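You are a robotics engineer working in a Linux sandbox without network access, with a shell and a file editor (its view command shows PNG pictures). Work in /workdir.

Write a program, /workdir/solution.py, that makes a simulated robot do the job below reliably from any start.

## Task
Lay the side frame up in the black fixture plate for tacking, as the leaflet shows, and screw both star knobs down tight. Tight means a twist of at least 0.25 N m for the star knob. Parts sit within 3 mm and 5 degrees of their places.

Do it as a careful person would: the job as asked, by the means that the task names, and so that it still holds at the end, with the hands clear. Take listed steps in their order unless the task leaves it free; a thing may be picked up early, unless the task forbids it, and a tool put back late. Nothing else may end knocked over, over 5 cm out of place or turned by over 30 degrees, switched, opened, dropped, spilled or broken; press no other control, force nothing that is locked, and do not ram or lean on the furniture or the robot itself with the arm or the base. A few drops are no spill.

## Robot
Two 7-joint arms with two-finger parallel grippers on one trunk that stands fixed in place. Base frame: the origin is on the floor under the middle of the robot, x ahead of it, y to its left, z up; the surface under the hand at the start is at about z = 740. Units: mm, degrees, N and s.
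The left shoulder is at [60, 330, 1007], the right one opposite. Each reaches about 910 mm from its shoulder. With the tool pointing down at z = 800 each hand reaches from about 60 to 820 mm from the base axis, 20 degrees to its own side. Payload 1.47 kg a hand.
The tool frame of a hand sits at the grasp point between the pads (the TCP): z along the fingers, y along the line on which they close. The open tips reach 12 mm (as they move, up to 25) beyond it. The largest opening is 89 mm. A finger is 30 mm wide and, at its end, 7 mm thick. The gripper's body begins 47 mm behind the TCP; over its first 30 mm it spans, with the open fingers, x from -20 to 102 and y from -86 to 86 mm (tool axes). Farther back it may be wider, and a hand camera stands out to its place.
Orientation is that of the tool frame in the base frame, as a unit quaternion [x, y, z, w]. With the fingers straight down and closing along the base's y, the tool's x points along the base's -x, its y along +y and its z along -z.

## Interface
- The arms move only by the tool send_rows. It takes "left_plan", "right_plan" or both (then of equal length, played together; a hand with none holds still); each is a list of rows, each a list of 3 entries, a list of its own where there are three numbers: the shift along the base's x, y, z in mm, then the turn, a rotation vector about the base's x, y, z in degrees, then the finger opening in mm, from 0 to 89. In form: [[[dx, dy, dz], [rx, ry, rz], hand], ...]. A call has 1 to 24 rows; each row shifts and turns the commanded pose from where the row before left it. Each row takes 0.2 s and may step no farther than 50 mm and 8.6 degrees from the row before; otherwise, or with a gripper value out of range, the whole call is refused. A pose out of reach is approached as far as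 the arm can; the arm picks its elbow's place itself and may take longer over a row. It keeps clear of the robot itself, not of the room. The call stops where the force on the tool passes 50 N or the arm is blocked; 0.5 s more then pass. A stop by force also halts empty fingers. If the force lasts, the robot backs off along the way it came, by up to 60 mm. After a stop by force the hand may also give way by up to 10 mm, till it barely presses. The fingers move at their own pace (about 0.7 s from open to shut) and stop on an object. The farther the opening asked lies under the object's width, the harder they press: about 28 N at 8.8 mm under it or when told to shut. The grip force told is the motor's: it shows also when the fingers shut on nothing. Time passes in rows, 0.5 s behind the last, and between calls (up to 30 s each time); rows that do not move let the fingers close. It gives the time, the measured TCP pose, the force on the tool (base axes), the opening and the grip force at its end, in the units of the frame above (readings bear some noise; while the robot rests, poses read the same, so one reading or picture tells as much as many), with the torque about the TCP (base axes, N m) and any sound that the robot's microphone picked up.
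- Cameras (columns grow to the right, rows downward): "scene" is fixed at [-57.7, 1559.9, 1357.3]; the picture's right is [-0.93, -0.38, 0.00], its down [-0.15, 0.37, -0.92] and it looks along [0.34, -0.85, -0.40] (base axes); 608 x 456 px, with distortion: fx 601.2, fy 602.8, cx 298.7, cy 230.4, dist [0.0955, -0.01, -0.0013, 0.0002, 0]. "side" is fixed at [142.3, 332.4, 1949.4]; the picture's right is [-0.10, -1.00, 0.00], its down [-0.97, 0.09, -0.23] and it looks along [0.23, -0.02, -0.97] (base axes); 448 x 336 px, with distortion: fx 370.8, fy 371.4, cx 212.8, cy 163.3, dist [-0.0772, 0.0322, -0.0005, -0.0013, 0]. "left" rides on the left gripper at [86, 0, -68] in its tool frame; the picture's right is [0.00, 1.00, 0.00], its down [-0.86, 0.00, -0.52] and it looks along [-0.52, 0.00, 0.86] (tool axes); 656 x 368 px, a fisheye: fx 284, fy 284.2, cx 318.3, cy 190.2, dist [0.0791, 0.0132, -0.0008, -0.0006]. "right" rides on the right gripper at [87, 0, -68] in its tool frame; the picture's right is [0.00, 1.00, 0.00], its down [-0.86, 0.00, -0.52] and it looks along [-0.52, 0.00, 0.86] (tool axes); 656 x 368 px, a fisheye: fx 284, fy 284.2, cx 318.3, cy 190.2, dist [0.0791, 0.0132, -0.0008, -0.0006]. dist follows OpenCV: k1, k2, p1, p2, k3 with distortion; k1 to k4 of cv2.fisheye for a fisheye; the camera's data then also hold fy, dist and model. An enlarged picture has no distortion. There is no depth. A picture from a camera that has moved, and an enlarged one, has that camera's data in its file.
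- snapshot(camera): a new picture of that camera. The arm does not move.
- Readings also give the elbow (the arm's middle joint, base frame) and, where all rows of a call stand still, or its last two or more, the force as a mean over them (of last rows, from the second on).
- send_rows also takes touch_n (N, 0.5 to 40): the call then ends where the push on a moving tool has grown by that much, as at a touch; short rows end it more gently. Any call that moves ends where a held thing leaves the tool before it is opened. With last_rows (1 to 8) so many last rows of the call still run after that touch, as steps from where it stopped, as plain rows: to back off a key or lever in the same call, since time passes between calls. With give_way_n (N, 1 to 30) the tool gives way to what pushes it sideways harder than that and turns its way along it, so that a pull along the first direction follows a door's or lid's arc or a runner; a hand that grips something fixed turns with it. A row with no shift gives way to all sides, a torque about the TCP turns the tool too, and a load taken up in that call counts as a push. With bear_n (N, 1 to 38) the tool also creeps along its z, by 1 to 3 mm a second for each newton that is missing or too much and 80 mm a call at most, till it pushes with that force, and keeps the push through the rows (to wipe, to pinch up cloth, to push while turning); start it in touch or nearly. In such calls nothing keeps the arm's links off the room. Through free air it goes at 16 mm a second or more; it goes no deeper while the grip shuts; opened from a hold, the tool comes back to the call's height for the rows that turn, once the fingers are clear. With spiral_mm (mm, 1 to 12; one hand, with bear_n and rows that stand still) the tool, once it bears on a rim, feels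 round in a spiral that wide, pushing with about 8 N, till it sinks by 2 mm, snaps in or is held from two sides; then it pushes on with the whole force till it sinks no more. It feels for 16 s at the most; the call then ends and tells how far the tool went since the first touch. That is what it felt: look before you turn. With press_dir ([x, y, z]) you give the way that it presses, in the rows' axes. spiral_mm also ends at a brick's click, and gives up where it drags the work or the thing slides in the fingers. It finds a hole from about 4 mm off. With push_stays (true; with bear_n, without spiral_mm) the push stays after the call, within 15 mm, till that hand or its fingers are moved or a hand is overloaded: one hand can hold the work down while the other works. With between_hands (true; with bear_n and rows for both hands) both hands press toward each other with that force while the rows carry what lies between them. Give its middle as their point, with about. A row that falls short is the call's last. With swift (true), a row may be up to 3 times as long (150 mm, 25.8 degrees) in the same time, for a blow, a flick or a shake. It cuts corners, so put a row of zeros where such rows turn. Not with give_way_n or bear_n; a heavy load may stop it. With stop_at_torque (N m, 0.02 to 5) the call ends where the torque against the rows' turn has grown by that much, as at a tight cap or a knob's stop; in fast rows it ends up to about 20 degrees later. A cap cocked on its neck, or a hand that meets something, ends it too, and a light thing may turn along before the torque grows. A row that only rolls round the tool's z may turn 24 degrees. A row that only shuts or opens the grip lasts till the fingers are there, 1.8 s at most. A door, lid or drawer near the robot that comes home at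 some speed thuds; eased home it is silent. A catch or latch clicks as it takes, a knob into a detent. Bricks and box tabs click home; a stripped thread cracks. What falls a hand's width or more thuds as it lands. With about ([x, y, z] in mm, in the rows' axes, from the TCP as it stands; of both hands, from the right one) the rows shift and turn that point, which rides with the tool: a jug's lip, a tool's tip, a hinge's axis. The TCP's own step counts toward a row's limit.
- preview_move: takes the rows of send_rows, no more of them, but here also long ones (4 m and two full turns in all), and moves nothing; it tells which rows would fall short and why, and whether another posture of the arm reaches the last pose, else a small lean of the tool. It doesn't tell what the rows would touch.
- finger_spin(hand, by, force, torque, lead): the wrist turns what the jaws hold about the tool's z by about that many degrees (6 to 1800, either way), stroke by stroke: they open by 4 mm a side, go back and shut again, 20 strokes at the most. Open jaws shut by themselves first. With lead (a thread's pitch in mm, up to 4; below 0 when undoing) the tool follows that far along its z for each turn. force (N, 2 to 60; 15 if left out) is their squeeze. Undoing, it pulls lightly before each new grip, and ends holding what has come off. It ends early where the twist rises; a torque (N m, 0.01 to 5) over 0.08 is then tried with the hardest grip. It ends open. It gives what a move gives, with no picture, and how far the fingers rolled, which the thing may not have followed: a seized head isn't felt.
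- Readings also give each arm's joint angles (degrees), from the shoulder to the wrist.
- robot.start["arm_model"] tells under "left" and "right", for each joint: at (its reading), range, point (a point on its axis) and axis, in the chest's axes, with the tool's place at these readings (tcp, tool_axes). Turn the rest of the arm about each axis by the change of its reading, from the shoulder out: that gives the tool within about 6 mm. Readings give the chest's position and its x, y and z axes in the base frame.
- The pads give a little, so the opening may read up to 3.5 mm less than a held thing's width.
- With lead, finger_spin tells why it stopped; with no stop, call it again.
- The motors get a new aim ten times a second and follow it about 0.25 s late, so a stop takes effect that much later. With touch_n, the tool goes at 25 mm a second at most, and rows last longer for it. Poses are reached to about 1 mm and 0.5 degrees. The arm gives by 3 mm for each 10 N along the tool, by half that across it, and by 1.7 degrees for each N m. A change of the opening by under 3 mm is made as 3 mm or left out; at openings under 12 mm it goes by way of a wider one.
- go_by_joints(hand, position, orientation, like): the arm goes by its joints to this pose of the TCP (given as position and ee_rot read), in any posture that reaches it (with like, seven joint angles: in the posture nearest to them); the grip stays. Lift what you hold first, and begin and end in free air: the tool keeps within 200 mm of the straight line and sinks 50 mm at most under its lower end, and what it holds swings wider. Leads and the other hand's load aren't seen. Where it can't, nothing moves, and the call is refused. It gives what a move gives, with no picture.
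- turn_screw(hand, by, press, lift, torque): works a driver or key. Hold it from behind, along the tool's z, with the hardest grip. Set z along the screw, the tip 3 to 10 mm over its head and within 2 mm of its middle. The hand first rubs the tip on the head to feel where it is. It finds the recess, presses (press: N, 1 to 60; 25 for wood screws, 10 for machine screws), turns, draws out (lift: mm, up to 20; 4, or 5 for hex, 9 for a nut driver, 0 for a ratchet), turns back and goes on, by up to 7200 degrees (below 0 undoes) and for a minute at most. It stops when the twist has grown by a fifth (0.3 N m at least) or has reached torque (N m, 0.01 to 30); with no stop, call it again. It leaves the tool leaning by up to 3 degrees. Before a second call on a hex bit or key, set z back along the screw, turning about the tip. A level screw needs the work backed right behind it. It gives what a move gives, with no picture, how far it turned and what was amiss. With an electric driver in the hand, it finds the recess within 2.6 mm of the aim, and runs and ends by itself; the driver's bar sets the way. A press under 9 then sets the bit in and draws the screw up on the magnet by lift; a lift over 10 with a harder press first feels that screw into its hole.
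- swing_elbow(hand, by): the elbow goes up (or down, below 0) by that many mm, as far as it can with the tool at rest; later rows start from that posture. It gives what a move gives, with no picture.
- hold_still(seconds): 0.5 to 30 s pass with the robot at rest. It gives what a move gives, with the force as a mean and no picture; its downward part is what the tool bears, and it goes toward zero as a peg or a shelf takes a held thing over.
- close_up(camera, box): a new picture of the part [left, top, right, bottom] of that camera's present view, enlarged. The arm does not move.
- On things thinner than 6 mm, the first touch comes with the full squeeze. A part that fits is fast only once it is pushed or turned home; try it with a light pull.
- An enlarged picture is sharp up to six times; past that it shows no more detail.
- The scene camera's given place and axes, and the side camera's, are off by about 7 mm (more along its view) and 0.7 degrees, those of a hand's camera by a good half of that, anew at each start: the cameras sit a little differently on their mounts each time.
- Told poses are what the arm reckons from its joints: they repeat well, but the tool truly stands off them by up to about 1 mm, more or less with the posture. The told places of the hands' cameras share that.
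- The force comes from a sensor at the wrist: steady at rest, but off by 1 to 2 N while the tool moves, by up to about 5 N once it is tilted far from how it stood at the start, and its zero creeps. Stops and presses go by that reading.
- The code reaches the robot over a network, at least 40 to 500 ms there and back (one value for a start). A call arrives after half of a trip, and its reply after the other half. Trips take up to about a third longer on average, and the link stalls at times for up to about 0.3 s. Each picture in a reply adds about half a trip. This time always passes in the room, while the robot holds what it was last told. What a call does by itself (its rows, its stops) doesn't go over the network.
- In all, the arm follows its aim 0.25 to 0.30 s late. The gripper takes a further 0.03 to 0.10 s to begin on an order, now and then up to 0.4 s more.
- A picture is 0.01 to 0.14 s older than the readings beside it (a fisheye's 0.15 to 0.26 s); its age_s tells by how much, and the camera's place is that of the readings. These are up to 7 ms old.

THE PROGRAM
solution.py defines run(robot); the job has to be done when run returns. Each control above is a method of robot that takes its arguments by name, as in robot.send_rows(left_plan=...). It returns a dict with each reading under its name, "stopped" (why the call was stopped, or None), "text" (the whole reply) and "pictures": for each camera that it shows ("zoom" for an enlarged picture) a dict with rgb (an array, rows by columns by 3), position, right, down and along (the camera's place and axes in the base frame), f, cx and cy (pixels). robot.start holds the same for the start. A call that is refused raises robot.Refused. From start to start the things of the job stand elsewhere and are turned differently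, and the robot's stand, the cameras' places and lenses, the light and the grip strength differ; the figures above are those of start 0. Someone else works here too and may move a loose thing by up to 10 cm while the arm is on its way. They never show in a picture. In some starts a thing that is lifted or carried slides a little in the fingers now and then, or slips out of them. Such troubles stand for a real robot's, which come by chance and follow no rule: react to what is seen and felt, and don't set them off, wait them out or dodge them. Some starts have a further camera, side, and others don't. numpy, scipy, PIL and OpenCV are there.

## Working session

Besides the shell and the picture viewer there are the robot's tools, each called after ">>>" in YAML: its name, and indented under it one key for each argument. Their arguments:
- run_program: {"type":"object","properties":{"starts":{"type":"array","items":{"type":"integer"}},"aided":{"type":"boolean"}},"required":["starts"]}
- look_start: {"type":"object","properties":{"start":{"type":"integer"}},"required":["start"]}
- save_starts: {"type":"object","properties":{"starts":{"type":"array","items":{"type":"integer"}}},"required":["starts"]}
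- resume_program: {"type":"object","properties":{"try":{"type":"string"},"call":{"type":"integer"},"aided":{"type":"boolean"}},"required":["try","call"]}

Start 0 reads:
t: 0.0
left_position: [410.9, 356.5, 1078.8]
left_ee_rot: [-0.001, 1.0, 0.0, 0.0]
left_wrist_force: [0.0, 0.0, 0.0]
left_moment: [0.0, 0.0, 0.0]
left_opening: 88.7
left_grasp_force: 0.2
left_joint angles: [59.5, -39.6, -44.4, 120.7, -26.5, 89.9, -157.4]
left_elbow: [11.1, 484.8, 1257.0]
right_position: [379.4, -97.4, 1131.7]
right_ee_rot: [0.0, 1.0, -0.001, 0.001]
right_wrist_force: [0.0, 0.0, 0.0]
right_moment: [0.0, 0.0, 0.0]
right_opening: 88.7
right_grasp_force: 0.0
right_joint angles: [42.5, -15.0, -5.3, 105.3, -1.5, 89.5, -142.6]
right_elbow: [45.1, -351.0, 1303.9]
chest position: [0.0, -0.1, 1007.0]
chest axes: [[1.0, 0.0004, 0.0], [-0.0004, 1.0, 0.0], [0.0, 0.0, 1.0]]
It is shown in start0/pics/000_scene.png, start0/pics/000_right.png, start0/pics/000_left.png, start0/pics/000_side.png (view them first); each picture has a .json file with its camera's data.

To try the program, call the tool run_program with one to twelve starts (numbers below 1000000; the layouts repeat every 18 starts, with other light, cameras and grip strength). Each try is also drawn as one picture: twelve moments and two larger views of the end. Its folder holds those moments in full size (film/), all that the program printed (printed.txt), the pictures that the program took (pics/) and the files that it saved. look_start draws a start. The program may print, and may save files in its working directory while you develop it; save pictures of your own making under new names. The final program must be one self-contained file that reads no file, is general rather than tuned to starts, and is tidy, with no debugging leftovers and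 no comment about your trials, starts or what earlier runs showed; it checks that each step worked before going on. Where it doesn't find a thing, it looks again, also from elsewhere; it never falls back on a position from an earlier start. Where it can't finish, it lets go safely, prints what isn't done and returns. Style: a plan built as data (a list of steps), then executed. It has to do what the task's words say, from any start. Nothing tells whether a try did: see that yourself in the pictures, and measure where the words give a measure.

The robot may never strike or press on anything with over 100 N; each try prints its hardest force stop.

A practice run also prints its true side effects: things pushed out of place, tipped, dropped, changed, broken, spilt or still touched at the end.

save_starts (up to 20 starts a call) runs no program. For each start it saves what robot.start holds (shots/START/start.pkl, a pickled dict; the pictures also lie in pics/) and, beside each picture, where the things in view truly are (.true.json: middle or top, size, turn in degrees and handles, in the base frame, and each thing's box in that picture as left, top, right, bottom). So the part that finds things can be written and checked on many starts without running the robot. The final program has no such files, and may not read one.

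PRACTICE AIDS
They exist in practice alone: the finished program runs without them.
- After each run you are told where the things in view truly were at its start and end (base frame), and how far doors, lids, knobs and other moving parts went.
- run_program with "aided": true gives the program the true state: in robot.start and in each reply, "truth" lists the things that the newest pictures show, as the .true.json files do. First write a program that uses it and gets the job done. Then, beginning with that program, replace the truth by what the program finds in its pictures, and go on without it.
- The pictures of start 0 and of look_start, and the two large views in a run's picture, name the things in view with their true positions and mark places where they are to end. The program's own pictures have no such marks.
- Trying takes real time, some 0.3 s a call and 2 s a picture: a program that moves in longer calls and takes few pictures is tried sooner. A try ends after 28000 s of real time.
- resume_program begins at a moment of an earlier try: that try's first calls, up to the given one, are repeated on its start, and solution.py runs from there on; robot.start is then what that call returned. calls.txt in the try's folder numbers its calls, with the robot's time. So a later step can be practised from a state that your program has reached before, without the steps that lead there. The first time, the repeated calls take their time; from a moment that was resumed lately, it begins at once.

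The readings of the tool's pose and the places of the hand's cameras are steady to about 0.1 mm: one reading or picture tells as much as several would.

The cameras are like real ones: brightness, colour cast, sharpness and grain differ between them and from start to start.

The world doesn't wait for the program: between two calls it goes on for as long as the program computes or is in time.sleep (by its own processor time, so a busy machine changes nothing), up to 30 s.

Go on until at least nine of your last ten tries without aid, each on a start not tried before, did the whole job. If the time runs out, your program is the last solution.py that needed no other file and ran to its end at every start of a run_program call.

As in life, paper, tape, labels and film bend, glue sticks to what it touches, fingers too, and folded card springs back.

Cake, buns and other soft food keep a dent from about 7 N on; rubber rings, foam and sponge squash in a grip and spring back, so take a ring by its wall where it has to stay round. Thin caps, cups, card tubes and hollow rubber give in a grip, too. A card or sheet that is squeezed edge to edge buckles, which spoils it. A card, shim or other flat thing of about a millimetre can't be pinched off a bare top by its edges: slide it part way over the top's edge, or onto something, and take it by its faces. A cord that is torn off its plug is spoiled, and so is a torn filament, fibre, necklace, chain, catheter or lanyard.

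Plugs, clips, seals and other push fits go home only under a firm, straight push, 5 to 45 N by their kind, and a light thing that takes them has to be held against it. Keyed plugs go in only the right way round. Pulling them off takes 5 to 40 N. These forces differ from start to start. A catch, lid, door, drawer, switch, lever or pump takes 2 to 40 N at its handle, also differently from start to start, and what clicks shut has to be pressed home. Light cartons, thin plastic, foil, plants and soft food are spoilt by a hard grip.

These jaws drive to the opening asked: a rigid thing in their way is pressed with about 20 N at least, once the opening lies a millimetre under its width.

```bash
cd /workdir; ls -laR . | head -60; cat start0/pics/*.json; nproc; free -g
```

```text
.:
total 16
drwxr-xr-x  4 agent agent 4096 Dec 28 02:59 .
drwxr-xr-x 22 root  root  4096 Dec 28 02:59 ..
drwxr-xr-x  2 agent agent 4096 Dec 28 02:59 pics
drwxr-xr-x  3 agent agent 4096 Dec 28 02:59 start0

./pics:
total 8
drwxr-xr-x 2 agent agent 4096 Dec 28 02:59 .
drwxr-xr-x 4 agent agent 4096 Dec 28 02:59 ..

./start0:
total 12
drwxr-xr-x 3 agent agent 4096 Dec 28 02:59 .
drwxr-xr-x 4 agent agent 4096 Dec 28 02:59 ..
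drwxr-xr-x 2 agent agent 4096 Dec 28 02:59 pics

./start0/pics:
total 1384
drwxr-xr-x 2 agent agent   4096 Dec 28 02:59 .
drwxr-xr-x 3 agent agent   4096 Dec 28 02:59 ..
-rw-r--r-- 1 agent agent    272 Jan  1  1970 000_left.json
-rw-r--r-- 1 agent agent 404764 Jan  1  1970 000_left.png
-rw-r--r-- 1 agent agent    269 Jan  1  1970 000_right.json
-rw-r--r-- 1 agent agent 337572 Jan  1  1970 000_right.png
-rw-r--r-- 1 agent agent    275 Jan  1  1970 000_scene.json
-rw-r--r-- 1 agent agent 403682 Jan  1  1970 000_scene.png
-rw-r--r-- 1 agent agent    277 Jan  1  1970 000_side.json
-rw-r--r-- 1 agent agent 239581 Jan  1  1970 000_side.png
{"position": [324.6, 357.0, 1145.8], "right": [-0.0005, 1.0, -0.0007], "down": [0.8562, 0.0008, 0.5167], "along": [0.5167, -0.0004, -0.8562], "f": 284.0, "cx": 318.3, "cy": 190.2, "fy": 284.2, "dist": [0.0791, 0.0132, -0.0008, -0.0006], "model": "fisheye", "age_s": 0.222}{"position": [294.2, -98.3, 1199.4], "right": [0.0007, 1.0, -0.0018], "down": [0.855, 0.0003, 0.5187], "along": [0.5187, -0.0019, -0.855], "f": 284.0, "cx": 318.3, "cy": 190.2, "fy": 284.2, "dist": [0.0791, 0.0132, -0.0008, -0.0006], "model": "fisheye", "age_s": 0.243}{"position": [-57.7, 1559.9, 1357.3], "right": [-0.9266, -0.3761, 0.0], "down": [-0.1513, 0.3727, -0.9155], "along": [0.3444, -0.8483, -0.4022], "f": 601.2, "cx": 298.7, "cy": 230.4, "fy": 602.8, "dist": [0.0955, -0.01, -0.0013, 0.0002, 0], "model": "radial", "age_s": 0.098}{"position": [142.3, 332.4, 1949.4], "right": [-0.0954, -0.9954, 0.0], "down": [-0.9688, 0.0928, -0.2297], "along": [0.2287, -0.0219, -0.9733], "f": 370.8, "cx": 212.8, "cy": 163.3, "fy": 371.4, "dist": [-0.0772, 0.0322, -0.0005, -0.0013, 0], "model": "radial", "age_s": 0.084}2
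               total        used        free      shared  buff/cache   available
Mem:               3           0           3           0           0           3
Swap:              0           0           0
```

View /workdir/start0/pics/000_scene.png

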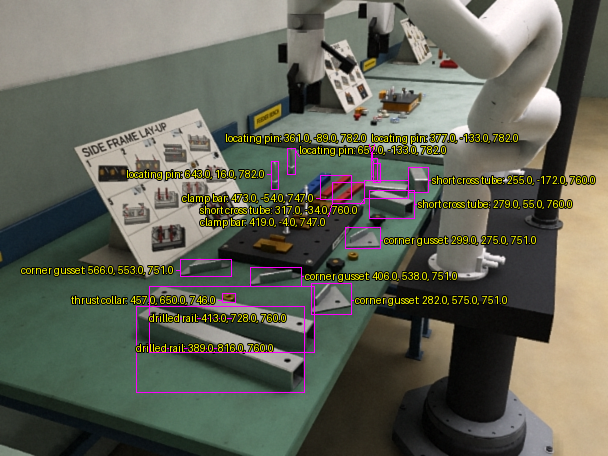

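View /workdir/start0/pics/000_right.png

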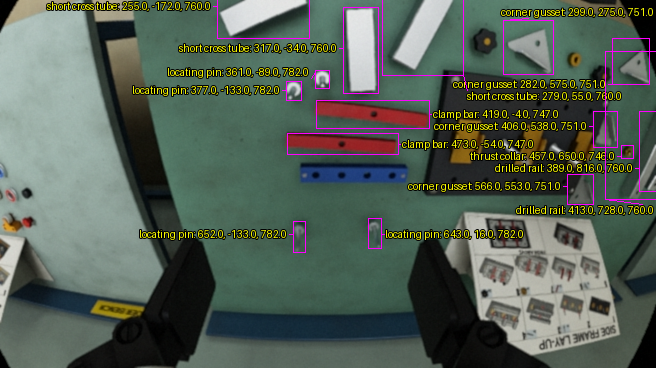

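View /workdir/start0/pics/000_left.png

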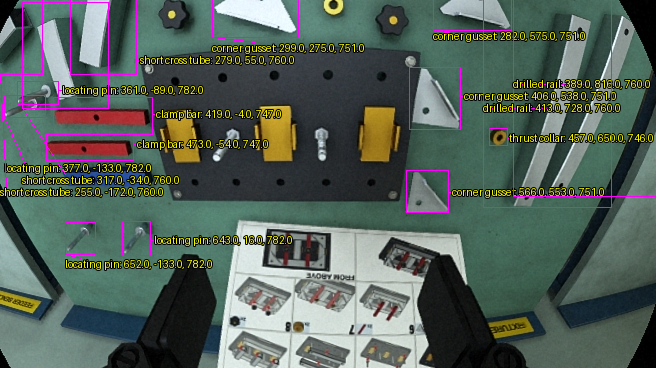

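View /workdir/start0/pics/000_side.png

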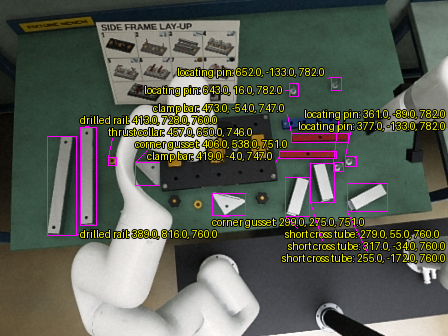

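>>> save_starts:
  starts: [0,1,2,3,4,5,6,7,8,9,10,11,12,13,14,15,16,17]

```text
shots/0: start.pkl, pics/000_scene.true.json, pics/000_right.true.json, pics/000_left.true.json, pics/000_side.true.json
shots/1: start.pkl, pics/000_scene.true.json, pics/000_right.true.json, pics/000_left.true.json, pics/000_side.true.json
shots/2: start.pkl, pics/000_scene.true.json, pics/000_right.true.json, pics/000_left.true.json, pics/000_side.true.json
shots/3: start.pkl, pics/000_scene.true.json, pics/000_right.true.json, pics/000_left.true.json, pics/000_side.true.json
shots/4: start.pkl, pics/000_scene.true.json, pics/000_right.true.json, pics/000_left.true.json, pics/000_side.true.json
shots/5: start.pkl, pics/000_scene.true.json, pics/000_right.true.json, pics/000_left.true.json, pics/000_side.true.json
shots/6: start.pkl, pics/000_scene.true.json, pics/000_right.true.json, pics/000_left.true.json, pics/000_side.true.json
shots/7: start.pkl, pics/000_scene.true.json, pics/000_right.true.json, pics/000_left.true.json, pics/000_side.true.json
shots/8: start.pkl, pics/000_scene.true.json, pics/000_right.true.json, pics/000_left.true.json, pics/000_side.true.json
shots/9: start.pkl, pics/000_scene.true.json, pics/000_right.true.json, pics/000_left.true.json, pics/000_side.true.json
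shots/10: start.pkl, pics/000_scene.true.json, pics/000_right.true.json, pics/000_left.true.json, pics/000_side.true.json
shots/11: start.pkl, pics/000_scene.true.json, pics/000_right.true.json, pics/000_left.true.json, pics/000_side.true.json
shots/12: start.pkl, pics/000_scene.true.json, pics/000_right.true.json, pics/000_left.true.json, pics/000_side.true.json
shots/13: start.pkl, pics/000_scene.true.json, pics/000_right.true.json, pics/000_left.true.json, pics/000_side.true.json
shots/14: start.pkl, pics/000_scene.true.json, pics/000_right.true.json, pics/000_left.true.json, pics/000_side.true.json
shots/15: start.pkl, pics/000_scene.true.json, pics/000_right.true.json, pics/000_left.true.json, pics/000_side.true.json
shots/16: start.pkl, pics/000_scene.true.json, pics/000_right.true.json, pics/000_left.true.json, pics/000_side.true.json
shots/17: start.pkl, pics/000_scene.true.json, pics/000_right.true.json, pics/000_left.true.json, pics/000_side.true.json
```

```bash
cd /workdir; cat > solution.py <<'E'
def run(robot):
    print({k:v for k,v in robot.start.items() if k not in('pictures',)})
    robot.close_up(camera='scene', box=[65,100,245,275])
    robot.close_up(camera='left', box=[215,210,475,368])
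    robot.close_up(camera='side', box=[90,10,250,115])
    robot.close_up(camera='left', box=[130,30,440,220])
E
python3 -c "import numpy,scipy,cv2,sys;print(numpy.__version__,scipy.__version__,cv2.__version__,sys.version)"; pip list 2>/dev/null
```

```text
2.3.5 1.16.1 4.12.0 3.13.15 (main, Aug  5 2026, 12:25:43) [GCC 15.3.0]
```

>>> run_program:
  starts: [0]

```text
start 0: the program ran to its end; ended at 2 s after 4 calls; force stops 0; side effects: none; picture: runs/002_start0/film.png
truly, at the start (base frame, mm): locating pin middle [652.0, -133.0, 782.0], turned 151.0 degrees; corner gusset middle [282.0, 575.0, 751.0], turned 131.0 degrees; locating pin middle [377.0, -133.0, 782.0], turned -85.0 degrees; corner gusset middle [406.0, 538.0, 751.0], turned -94.0 degrees; locating pin middle [643.0, 16.0, 782.0], turned 176.0 degrees; corner gusset middle [566.0, 553.0, 751.0], turned -90.0 degrees; locating pin middle [361.0, -89.0, 782.0], turned 118.0 degrees; corner gusset middle [299.0, 275.0, 751.0], turned 116.0 degrees; short cross tube middle [279.0, 55.0, 760.0], turned -24.0 degrees; short cross tube middle [317.0, -34.0, 760.0], turned 5.0 degrees; short cross tube middle [255.0, -172.0, 760.0], turned -69.0 degrees; drilled rail middle [389.0, 816.0, 760.0], turned 172.0 degrees; clamp bar middle [419.0, -4.0, 747.0], turned -95.0 degrees; thrust collar middle [457.0, 650.0, 746.0], turned 3.0 degrees; drilled rail middle [413.0, 728.0, 760.0], turned -1.0 degrees; clamp bar middle [473.0, -54.0, 747.0], turned -93.0 degrees
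truly, at the end (base frame, mm): locating pin middle [652.0, -133.0, 782.0], turned 151.0 degrees; corner gusset middle [282.0, 575.0, 751.0], turned 131.0 degrees; locating pin middle [377.0, -133.0, 782.0], turned -85.0 degrees; corner gusset middle [406.0, 538.0, 751.0], turned -94.0 degrees; locating pin middle [643.0, 16.0, 782.0], turned 176.0 degrees; corner gusset middle [566.0, 553.0, 751.0], turned -90.0 degrees; locating pin middle [361.0, -89.0, 782.0], turned 118.0 degrees; corner gusset middle [299.0, 275.0, 751.0], turned 116.0 degrees; short cross tube middle [279.0, 55.0, 760.0], turned -24.0 degrees; short cross tube middle [317.0, -34.0, 760.0], turned 5.0 degrees; short cross tube middle [255.0, -172.0, 760.0], turned -69.0 degrees; drilled rail middle [389.0, 816.0, 760.0], turned 172.0 degrees; clamp bar middle [419.0, -4.0, 747.0], turned -95.0 degrees; thrust collar middle [457.0, 650.0, 746.0], turned 3.0 degrees; drilled rail middle [413.0, 728.0, 760.0], turned -1.0 degrees; clamp bar middle [473.0, -54.0, 747.0], turned -93.0 degrees
right_moment: [0.0, 0.0, 0.0]\nright_opening: 88.7\nright_grasp_force: 0.0\nright_joint angles: [42.5, -15.0, -5.3, 105.3, -1.5, 89.5, -142.6]\nright_elbow: [45.1, -351.0, 1303.9]\nchest position: [0.0, -0.1, 1007.0]\nchest axes: [[1.0, 0.0004, 0.0], [-0.0004, 1.0, 0.0], [0.0, 0.0, 1.0]]', 't': 0.0, 'left_position': [410.9, 356.5, 1078.8], 'left_ee_rot': [-0.001, 1.0, 0.0, 0.0], 'left_wrist_force': [0.0, 0.0, 0.0], 'left_moment': [0.0, 0.0, 0.0], 'left_opening': 88.7, 'left_grasp_force': 0.2, 'left_joint angles': [59.5, -39.6, -44.4, 120.7, -26.5, 89.9, -157.4], 'left_elbow': [11.1, 484.8, 1257.0], 'right_position': [379.4, -97.4, 1131.7], 'right_ee_rot': [0.0, 1.0, -0.001, 0.001], 'right_wrist_force': [0.0, 0.0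, 0.0], 'right_moment': [0.0, 0.0, 0.0], 'right_opening': 88.7, 'right_grasp_force': 0.0, 'right_joint angles': [42.5, -15.0, -5.3, 105.3, -1.5, 89.5, -142.6], 'right_elbow': [45.1, -351.0, 1303.9], 'chest position': [0.0, -0.1, 1007.0], 'chest axes': [[1.0, 0.0004, 0.0], [-0.0004, 1.0, 0.0], [0.0, 0.0, 1.0]], 'arm_model': {'left': {'at': [59.47, -39.65, -44.37, 120.72, -26.48, 89.95, -157.44], 'range': [[-175.0, 175.0], [-116.0, 118.0], [-175.0, 175.0], [-3.0, 181.0], [-175.0, 175.0], [-95.0, 178.0], [-175.0, 175.0]], 'point': [[60.0, 330.0, 0.0], [60.0, 330.0, 0.0], [-35.0, 491.0, 225.6], [11.3, 484.8, 249.5], [341.0, 385.5, 318.5], [341.0, 385.5, 318.5], [411.2, 356.4, 221.5]], 'axis': [[0.0, 0.0, -1.0], [0.8614, 0.508, 0.0], [0.3241, -0.5496, -0.77], [0.3423, 0.8269, -0.4462], [-0.9237, 0.383, 0.0012], [0.383, 0.9237, -0.0004], [0.0005, 0.0002, 1.0]], 'slides': [False, False, False, False, False, False, False], 'tcp': [411.1, 356.4, 71.7], 'tool_axes': [[-1.0, -0.0006, 0.0005], [-0.0006, 1.0, -0.0002], [-0.0005, -0.0002, -1.0]]}, 'right': {'at': [42.52, -14.96, -5.31, 105.35, -1.48, 89.49, -142.57], 'range': [[-175.0, 175.0], [-116.0, 118.0], [-175.0, 175.0], [-3.0, 181.0], [-175.0, 175.0], [-95.0, 178.0], [-175.0, 175.0]], 'point': [[60.0, -330.0, 0.0], [60.0, -330.0, 0.0], [4.3, -381.1, 283.1], [44.8, -350.6, 296.6], [318.5, -143.7, 371.3], [318.5, -143.7, 371.3], [379.0, -97.6, 274.4]], 'axis': [[0.0, 0.0, 1.0], [-0.6759, 0.737, 0.0], [-0.1902, -0.1745, 0.9661], [-0.607, 0.7943, 0.0239], [0.7944, 0.6073, -0.0079], [-0.6074, 0.7944, -0.002], [0.0019, -0.001, -1.0]], 'slides': [False, False, False, False, False, False, False], 'tcp': [379.3, -97.7, 124.6], 'tool_axes': [[-1.0, 0.0005, -0.0019], [0.0005, 1.0, -0.001], [0.0019, -0.001, -1.0]]}}}
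```

```bash
cd /workdir; cat shots/0/pics/000_side.true.json; echo; cat shots/0/pics/000_left.true.json; ls shots/0/pics
```

```text
{"time_s": 0.0, "things": [{"name": "locating pin", "centre": [652.0, -133.0, 782.0], "size": [22.0, 22.0, 84.0], "yaw": 151.0, "tilt": 0, "foot_top_z": [740.0, 824.0], "box": [331, 77, 341, 90]}, {"name": "corner gusset", "centre": [282.0, 575.0, 751.0], "size": [80.0, 80.0, 22.0], "yaw": 131.0, "tilt": 0, "foot_top_z": [740.0, 762.0]}, {"name": "locating pin", "centre": [377.0, -133.0, 782.0], "size": [22.0, 22.0, 84.0], "yaw": -85.0, "tilt": 0, "foot_top_z": [740.0, 824.0], "box": [345, 156, 356, 166]}, {"name": "corner gusset", "centre": [406.0, 538.0, 751.0], "size": [80.0, 80.0, 22.0], "yaw": -94.0, "tilt": 0, "foot_top_z": [740.0, 762.0], "box": [135, 162, 159, 185]}, {"name": "locating pin", "centre": [643.0, 16.0, 782.0], "size": [22.0, 22.0, 84.0], "yaw": 176.0, "tilt": 0, "foot_top_z": [740.0, 824.0], "box": [289, 83, 298, 96]}, {"name": "corner gusset", "centre": [566.0, 553.0, 751.0], "size": [80.0, 80.0, 22.0], "yaw": -90.0, "tilt": 0, "foot_top_z": [740.0, 762.0]}, {"name": "locating pin", "centre": [361.0, -89.0, 782.0], "size": [22.0, 22.0, 84.0], "yaw": 118.0, "tilt": 0, "foot_top_z": [740.0, 824.0], "box": [333, 162, 343, 171]}, {"name": "corner gusset", "centre": [299.0, 275.0, 751.0], "size": [80.0, 80.0, 22.0], "yaw": 116.0, "tilt": 0, "foot_top_z": [740.0, 762.0], "box": [212, 193, 245, 215]}, {"name": "short cross tube", "centre": [279.0, 55.0, 760.0], "size": [119.0, 40.0, 40.0], "yaw": -24.0, "tilt": 0, "foot_top_z": [740.0, 780.0], "box": [285, 177, 309, 216]}, {"name": "short cross tube", "centre": [317.0, -34.0, 760.0], "size": [119.0, 40.0, 40.0], "yaw": 5.0, "tilt": 0, "foot_top_z": [740.0, 780.0], "box": [310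, 163, 334, 202]}, {"name": "short cross tube", "centre": [255.0, -172.0, 760.0], "size": [119.0, 40.0, 40.0], "yaw": -69.0, "tilt": 0, "foot_top_z": [740.0, 780.0], "box": [347, 183, 387, 211]}, {"name": "drilled rail", "centre": [389.0, 816.0, 760.0], "size": [320.0, 40.0, 40.0], "yaw": 172.0, "tilt": 0, "foot_top_z": [740.0, 780.0], "box": [47, 136, 76, 235]}, {"name": "clamp bar", "centre": [419.0, -4.0, 747.0], "size": [190.0, 22.0, 14.0], "yaw": -95.0, "tilt": 0, "foot_top_z": [740.0, 754.0], "box": [279, 151, 336, 158]}, {"name": "thrust collar", "centre": [457.0, 650.0, 746.0], "size": [25.0, 25.0, 12.0], "yaw": 3.0, "tilt": 0, "foot_top_z": [740.0, 752.0], "box": [108, 157, 116, 165]}, {"name": "drilled rail", "centre": [413.0, 728.0, 760.0], "size": [320.0, 40.0, 40.0], "yaw": -1.0, "tilt": 0, "foot_top_z": [740.0, 780.0], "box": [80, 127, 96, 225]}, {"name": "clamp bar", "centre": [473.0, -54.0, 747.0], "size": [190.0, 22.0, 14.0], "yaw": -93.0, "tilt": 0, "foot_top_z": [740.0, 754.0], "box": [291, 133, 348, 142]}]}
{"time_s": 0.0, "things": [{"name": "locating pin", "centre": [652.0, -133.0, 782.0], "size": [22.0, 22.0, 84.0], "yaw": 151.0, "tilt": 0, "foot_top_z": [740.0, 824.0], "box": [65, 222, 95, 254]}, {"name": "corner gusset", "centre": [282.0, 575.0, 751.0], "size": [80.0, 80.0, 22.0], "yaw": 131.0, "tilt": 0, "foot_top_z": [740.0, 762.0], "box": [433, -33, 511, 30]}, {"name": "locating pin", "centre": [377.0, -133.0, 782.0], "size": [22.0, 22.0, 84.0], "yaw": -85.0, "tilt": 0, "foot_top_z": [740.0, 824.0], "box": [4, 95, 45, 117]}, {"name": "corner gusset", "centre": [406.0, 538.0, 751.0], "size": [80.0, 80.0, 22.0], "yaw": -94.0, "tilt": 0, "foot_top_z": [740.0, 762.0], "box": [409, 67, 460, 129]}, {"name": "locating pin", "centre": [643.0, 16.0, 782.0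], "size": [22.0, 22.0, 84.0], "yaw": 176.0, "tilt": 0, "foot_top_z": [740.0, 824.0], "box": [122, 221, 150, 255]}, {"name": "corner gusset", "centre": [566.0, 553.0, 751.0], "size": [80.0, 80.0, 22.0], "yaw": -90.0, "tilt": 0, "foot_top_z": [740.0, 762.0], "box": [406, 170, 448, 212]}, {"name": "locating pin", "centre": [361.0, -89.0, 782.0], "size": [22.0, 22.0, 84.0], "yaw": 118.0, "tilt": 0, "foot_top_z": [740.0, 824.0], "box": [17, 81, 58, 104]}, {"name": "corner gusset", "centre": [299.0, 275.0, 751.0], "size": [80.0, 80.0, 22.0], "yaw": 116.0, "tilt": 0, "foot_top_z": [740.0, 762.0], "box": [212, -26, 298, 37]}, {"name": "short cross tube", "centre": [279.0, 55.0, 760.0], "size": [119.0, 40.0, 40.0], "yaw": -24.0, "tilt": 0, "foot_top_z": [740.0, 780.0], "box": [70, -35, 136, 74]}, {"name": "short cross tube", "centre": [317.0, -34.0, 760.0], "size": [119.0, 40.0, 40.0], "yaw": 5.0, "tilt": 0, "foot_top_z": [740.0, 780.0], "box": [22, 2, 108, 108]}, {"name": "short cross tube", "centre": [255.0, -172.0, 760.0], "size": [119.0, 40.0, 40.0], "yaw": -69.0, "tilt": 0, "foot_top_z": [740.0, 780.0], "box": [-30, -7, 42, 74]}, {"name": "drilled rail", "centre": [389.0, 816.0, 760.0], "size": [320.0, 40.0, 40.0], "yaw": 172.0, "tilt": 0, "foot_top_z": [740.0, 780.0], "box": [513, -21, 657, 196]}, {"name": "clamp bar", "centre": [419.0, -4.0, 747.0], "size": [190.0, 22.0, 14.0], "yaw": -95.0, "tilt": 0, "foot_top_z": [740.0, 754.0], "box": [53, 97, 152, 134]}, {"name": "thrust collar", "centre": [457.0, 650.0, 746.0], "size": [25.0, 25.0, 12.0], "yaw": 3.0, "tilt": 0, "foot_top_z": [740.0, 752.0], "box": [489, 128, 507, 145]}, {"name": "drilled rail", "centre": [413.0, 728.0, 760.0], "size": [320.0, 40.0, 40.0], "yaw": -1.0, "tilt": 0, "foot_top_z": [740.0, 780.0], "box":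 [483, -9, 611, 207]}, {"name": "clamp bar", "centre": [473.0, -54.0, 747.0], "size": [190.0, 22.0, 14.0], "yaw": -93.0, "tilt": 0, "foot_top_z": [740.0, 754.0], "box": [46, 134, 133, 160]}]}000_left.json
000_left.png
000_left.true.json
000_right.json
000_right.png
000_right.true.json
000_scene.json
000_scene.png
000_scene.true.json
000_side.json
000_side.png
000_side.true.json
```

```bash
cd /workdir; ls -R runs/002_start0; cat runs/002_start0/calls.txt; cat runs/002_start0/pics/*zoom*.json
```

```text
runs/002_start0:
calls.txt
film
film.png
pics
printed.txt
solution.py

runs/002_start0/film:
00_0s.png
01_0s.png
02_0s.png
03_0s.png
04_0s.png
05_0s.png
06_2s.png
07_2s.png
08_2s.png
09_2s.png
10_2s.png
11_2s.png

runs/002_start0/pics:
000_left.json
000_left.png
000_right.json
000_right.png
000_scene.json
000_scene.png
000_side.json
000_side.png
001_zoom.json
001_zoom.png
002_zoom.json
002_zoom.png
003_zoom.json
003_zoom.png
004_zoom.json
004_zoom.png
1 0.2 s close_up
2 0.7 s close_up
3 1.2 s close_up
4 1.7 s close_up
{"position": [-57.7, 1559.9, 1357.3], "right": [-0.9266, -0.3761, 0.0], "down": [-0.1513, 0.3727, -0.9155], "along": [0.3444, -0.8483, -0.4022], "f": 1572.6, "cx": 675.2, "cy": 338.0, "age_s": 0.097}{"position": [324.7, 356.9, 1145.8], "right": [-0.0002, 1.0, -0.0007], "down": [0.8562, 0.0004, 0.5167], "along": [0.5167, -0.0005, -0.8562], "f": 603.0, "cx": 252.5, "cy": 78.1, "age_s": 0.22}{"position": [142.3, 332.4, 1949.4], "right": [-0.0954, -0.9954, 0.0], "down": [-0.9688, 0.0928, -0.2297], "along": [0.2287, -0.0219, -0.9733], "f": 1020.7, "cx": 343.9, "cy": 447.3, "age_s": 0.071}{"position": [324.7, 356.9, 1145.8], "right": [-0.0005, 1.0, -0.0008], "down": [0.8561, 0.0008, 0.5167], "along": [0.5167, -0.0004, -0.8561], "f": 500.8, "cx": 410.2, "cy": 472.6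, "age_s": 0.221}
```

View /workdir/runs/002_start0/pics/001_zoom.png

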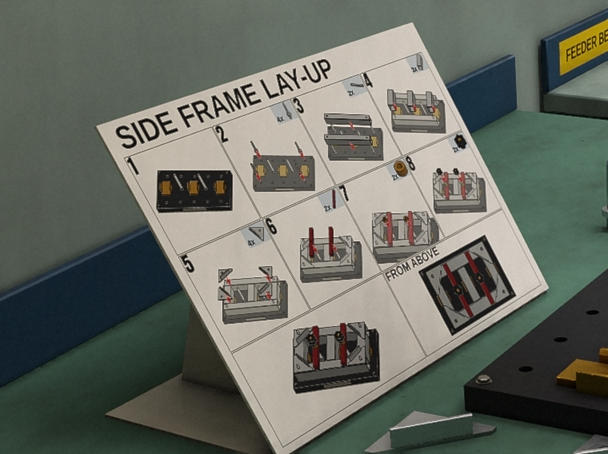

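View /workdir/runs/002_start0/pics/002_zoom.png

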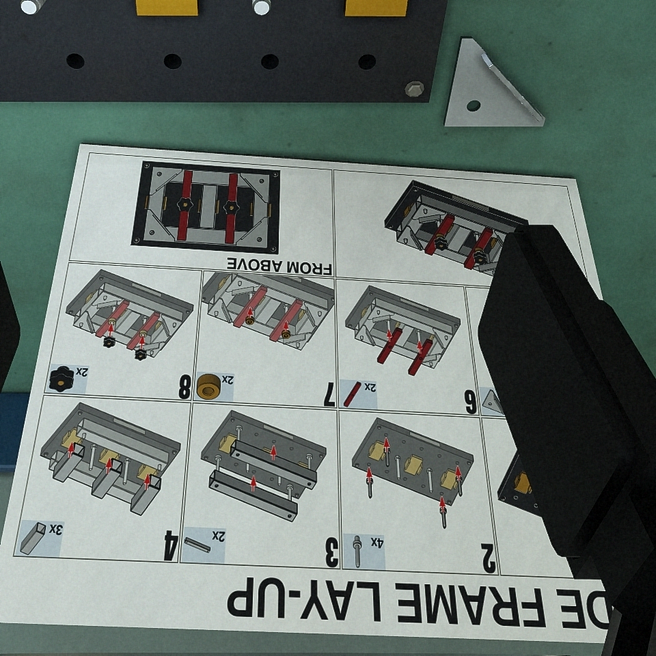

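View /workdir/runs/002_start0/pics/004_zoom.png

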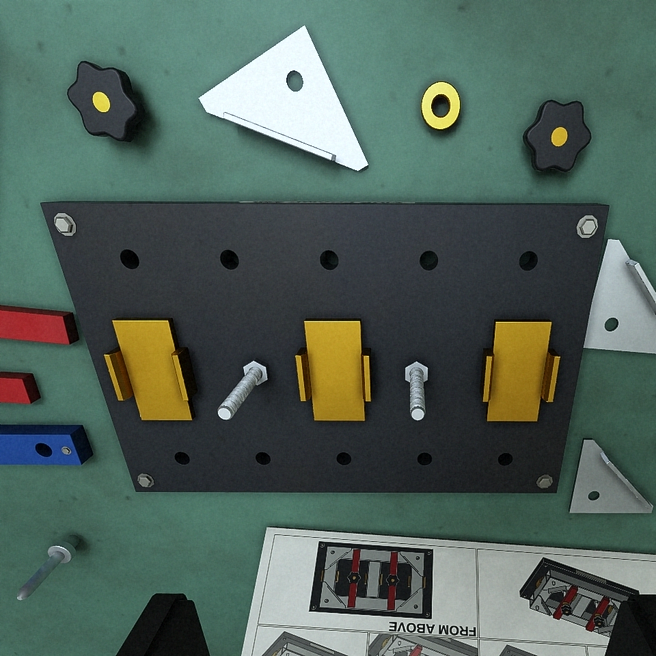

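View /workdir/runs/002_start0/film.png

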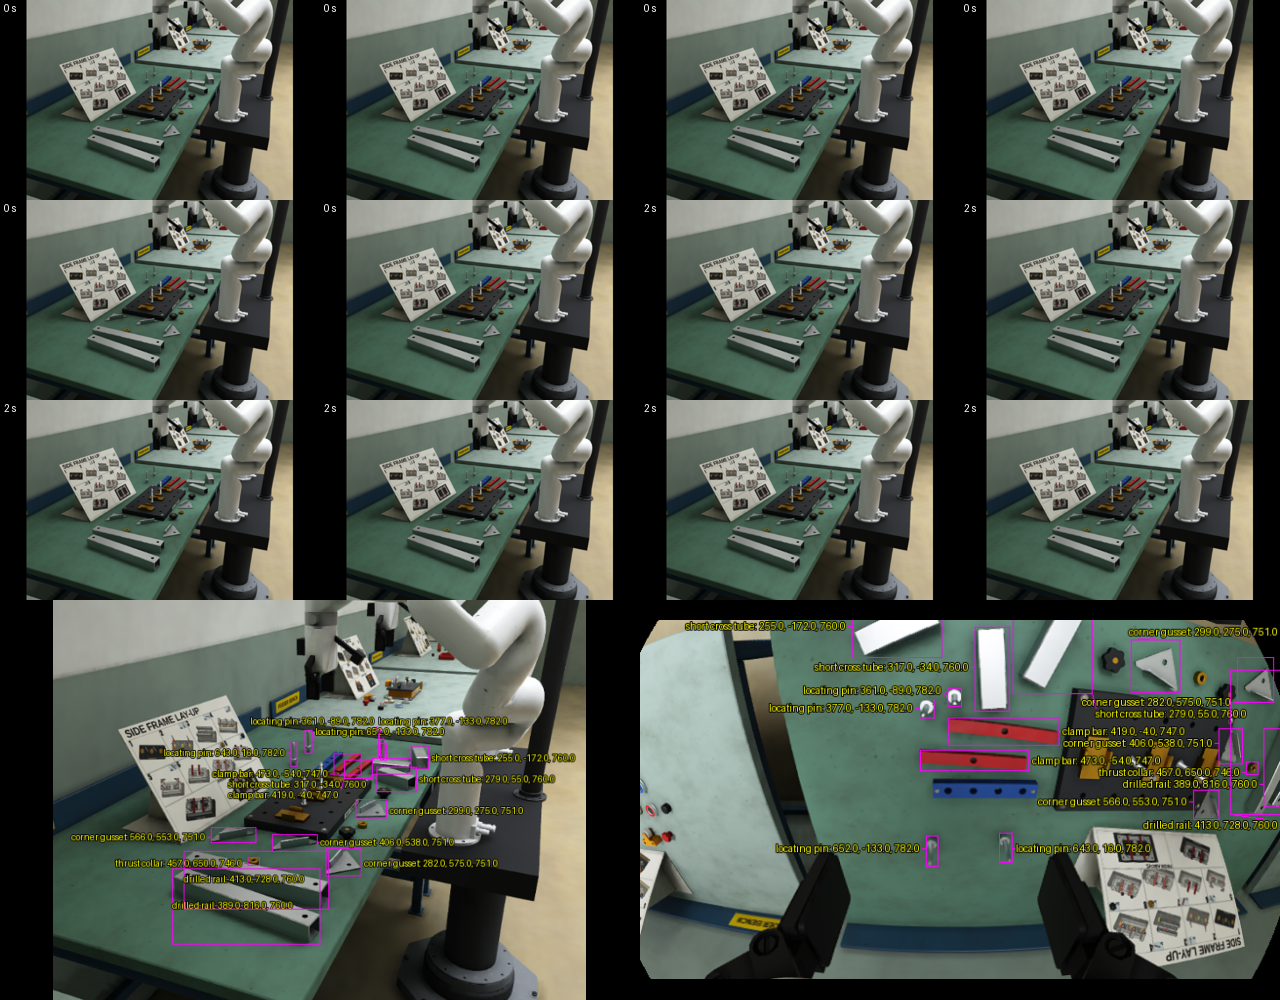

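```bash
cd /workdir; cat > mont.py <<'E'
import sys,cv2,numpy as np
def mont(files,out,cols=3,scale=1.0,rot=False,label=True):
    ims=[]
    for f in files:
        im=cv2.imread(f) if isinstance(f,str) else f
        if im is None: im=np.zeros((100,100,3),np.uint8)
        if rot: im=cv2.rotate(im,cv2.ROTATE_180)
        if scale!=1: im=cv2.resize(im,None,fx=scale,fy=scale,interpolation=cv2.INTER_AREA if scale<1 else cv2.INTER_CUBIC)
        im=im.copy()
        if label and isinstance(f,str): cv2.putText(im,f[-28:],(3,14),0,0.45,(0,255,255),1)
        ims.append(im)
    h=max(i.shape[0] for i in ims);w=max(i.shape[1] for i in ims)
    rows=(len(ims)+cols-1)//cols
    M=np.zeros((rows*h,cols*w,3),np.uint8)
    for k,i in enumerate(ims): M[k//cols*h:k//cols*h+i.shape[0],k%cols*w:k%cols*w+i.shape[1]]=i
    cv2.imwrite(out,M)
if __name__=='__main__':
    mont(sys.argv[4:],sys.argv[1],int(sys.argv[2]),float(sys.argv[3]))
E
mkdir -p tmp
python3 mont.py tmp/a.png 3 1.2 $(for i in 0 1 2 3 4 5 6 7 8; do echo shots/$i/pics/000_side.png; done)
python3 mont.py tmp/b.png 3 1.2 $(for i in 9 10 11 12 13 14 15 16 17; do echo shots/$i/pics/000_side.png; done)
cat > solution.py <<'E'
def run(robot):
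    robot.send_rows(left_plan=[[[40,-8,-10],[0,0,0],89]]*4)
    r=robot.snapshot(camera='left')
    for b in ([250,70,360,180],[330,70,440,180],[200,140,310,250],[280,140,390,250],[360,140,470,250],[200,200,310,310],[280,200,390,310],[360,200,470,310]):
        robot.close_up(camera='left', box=b)
E
```

```text
(no output)
```

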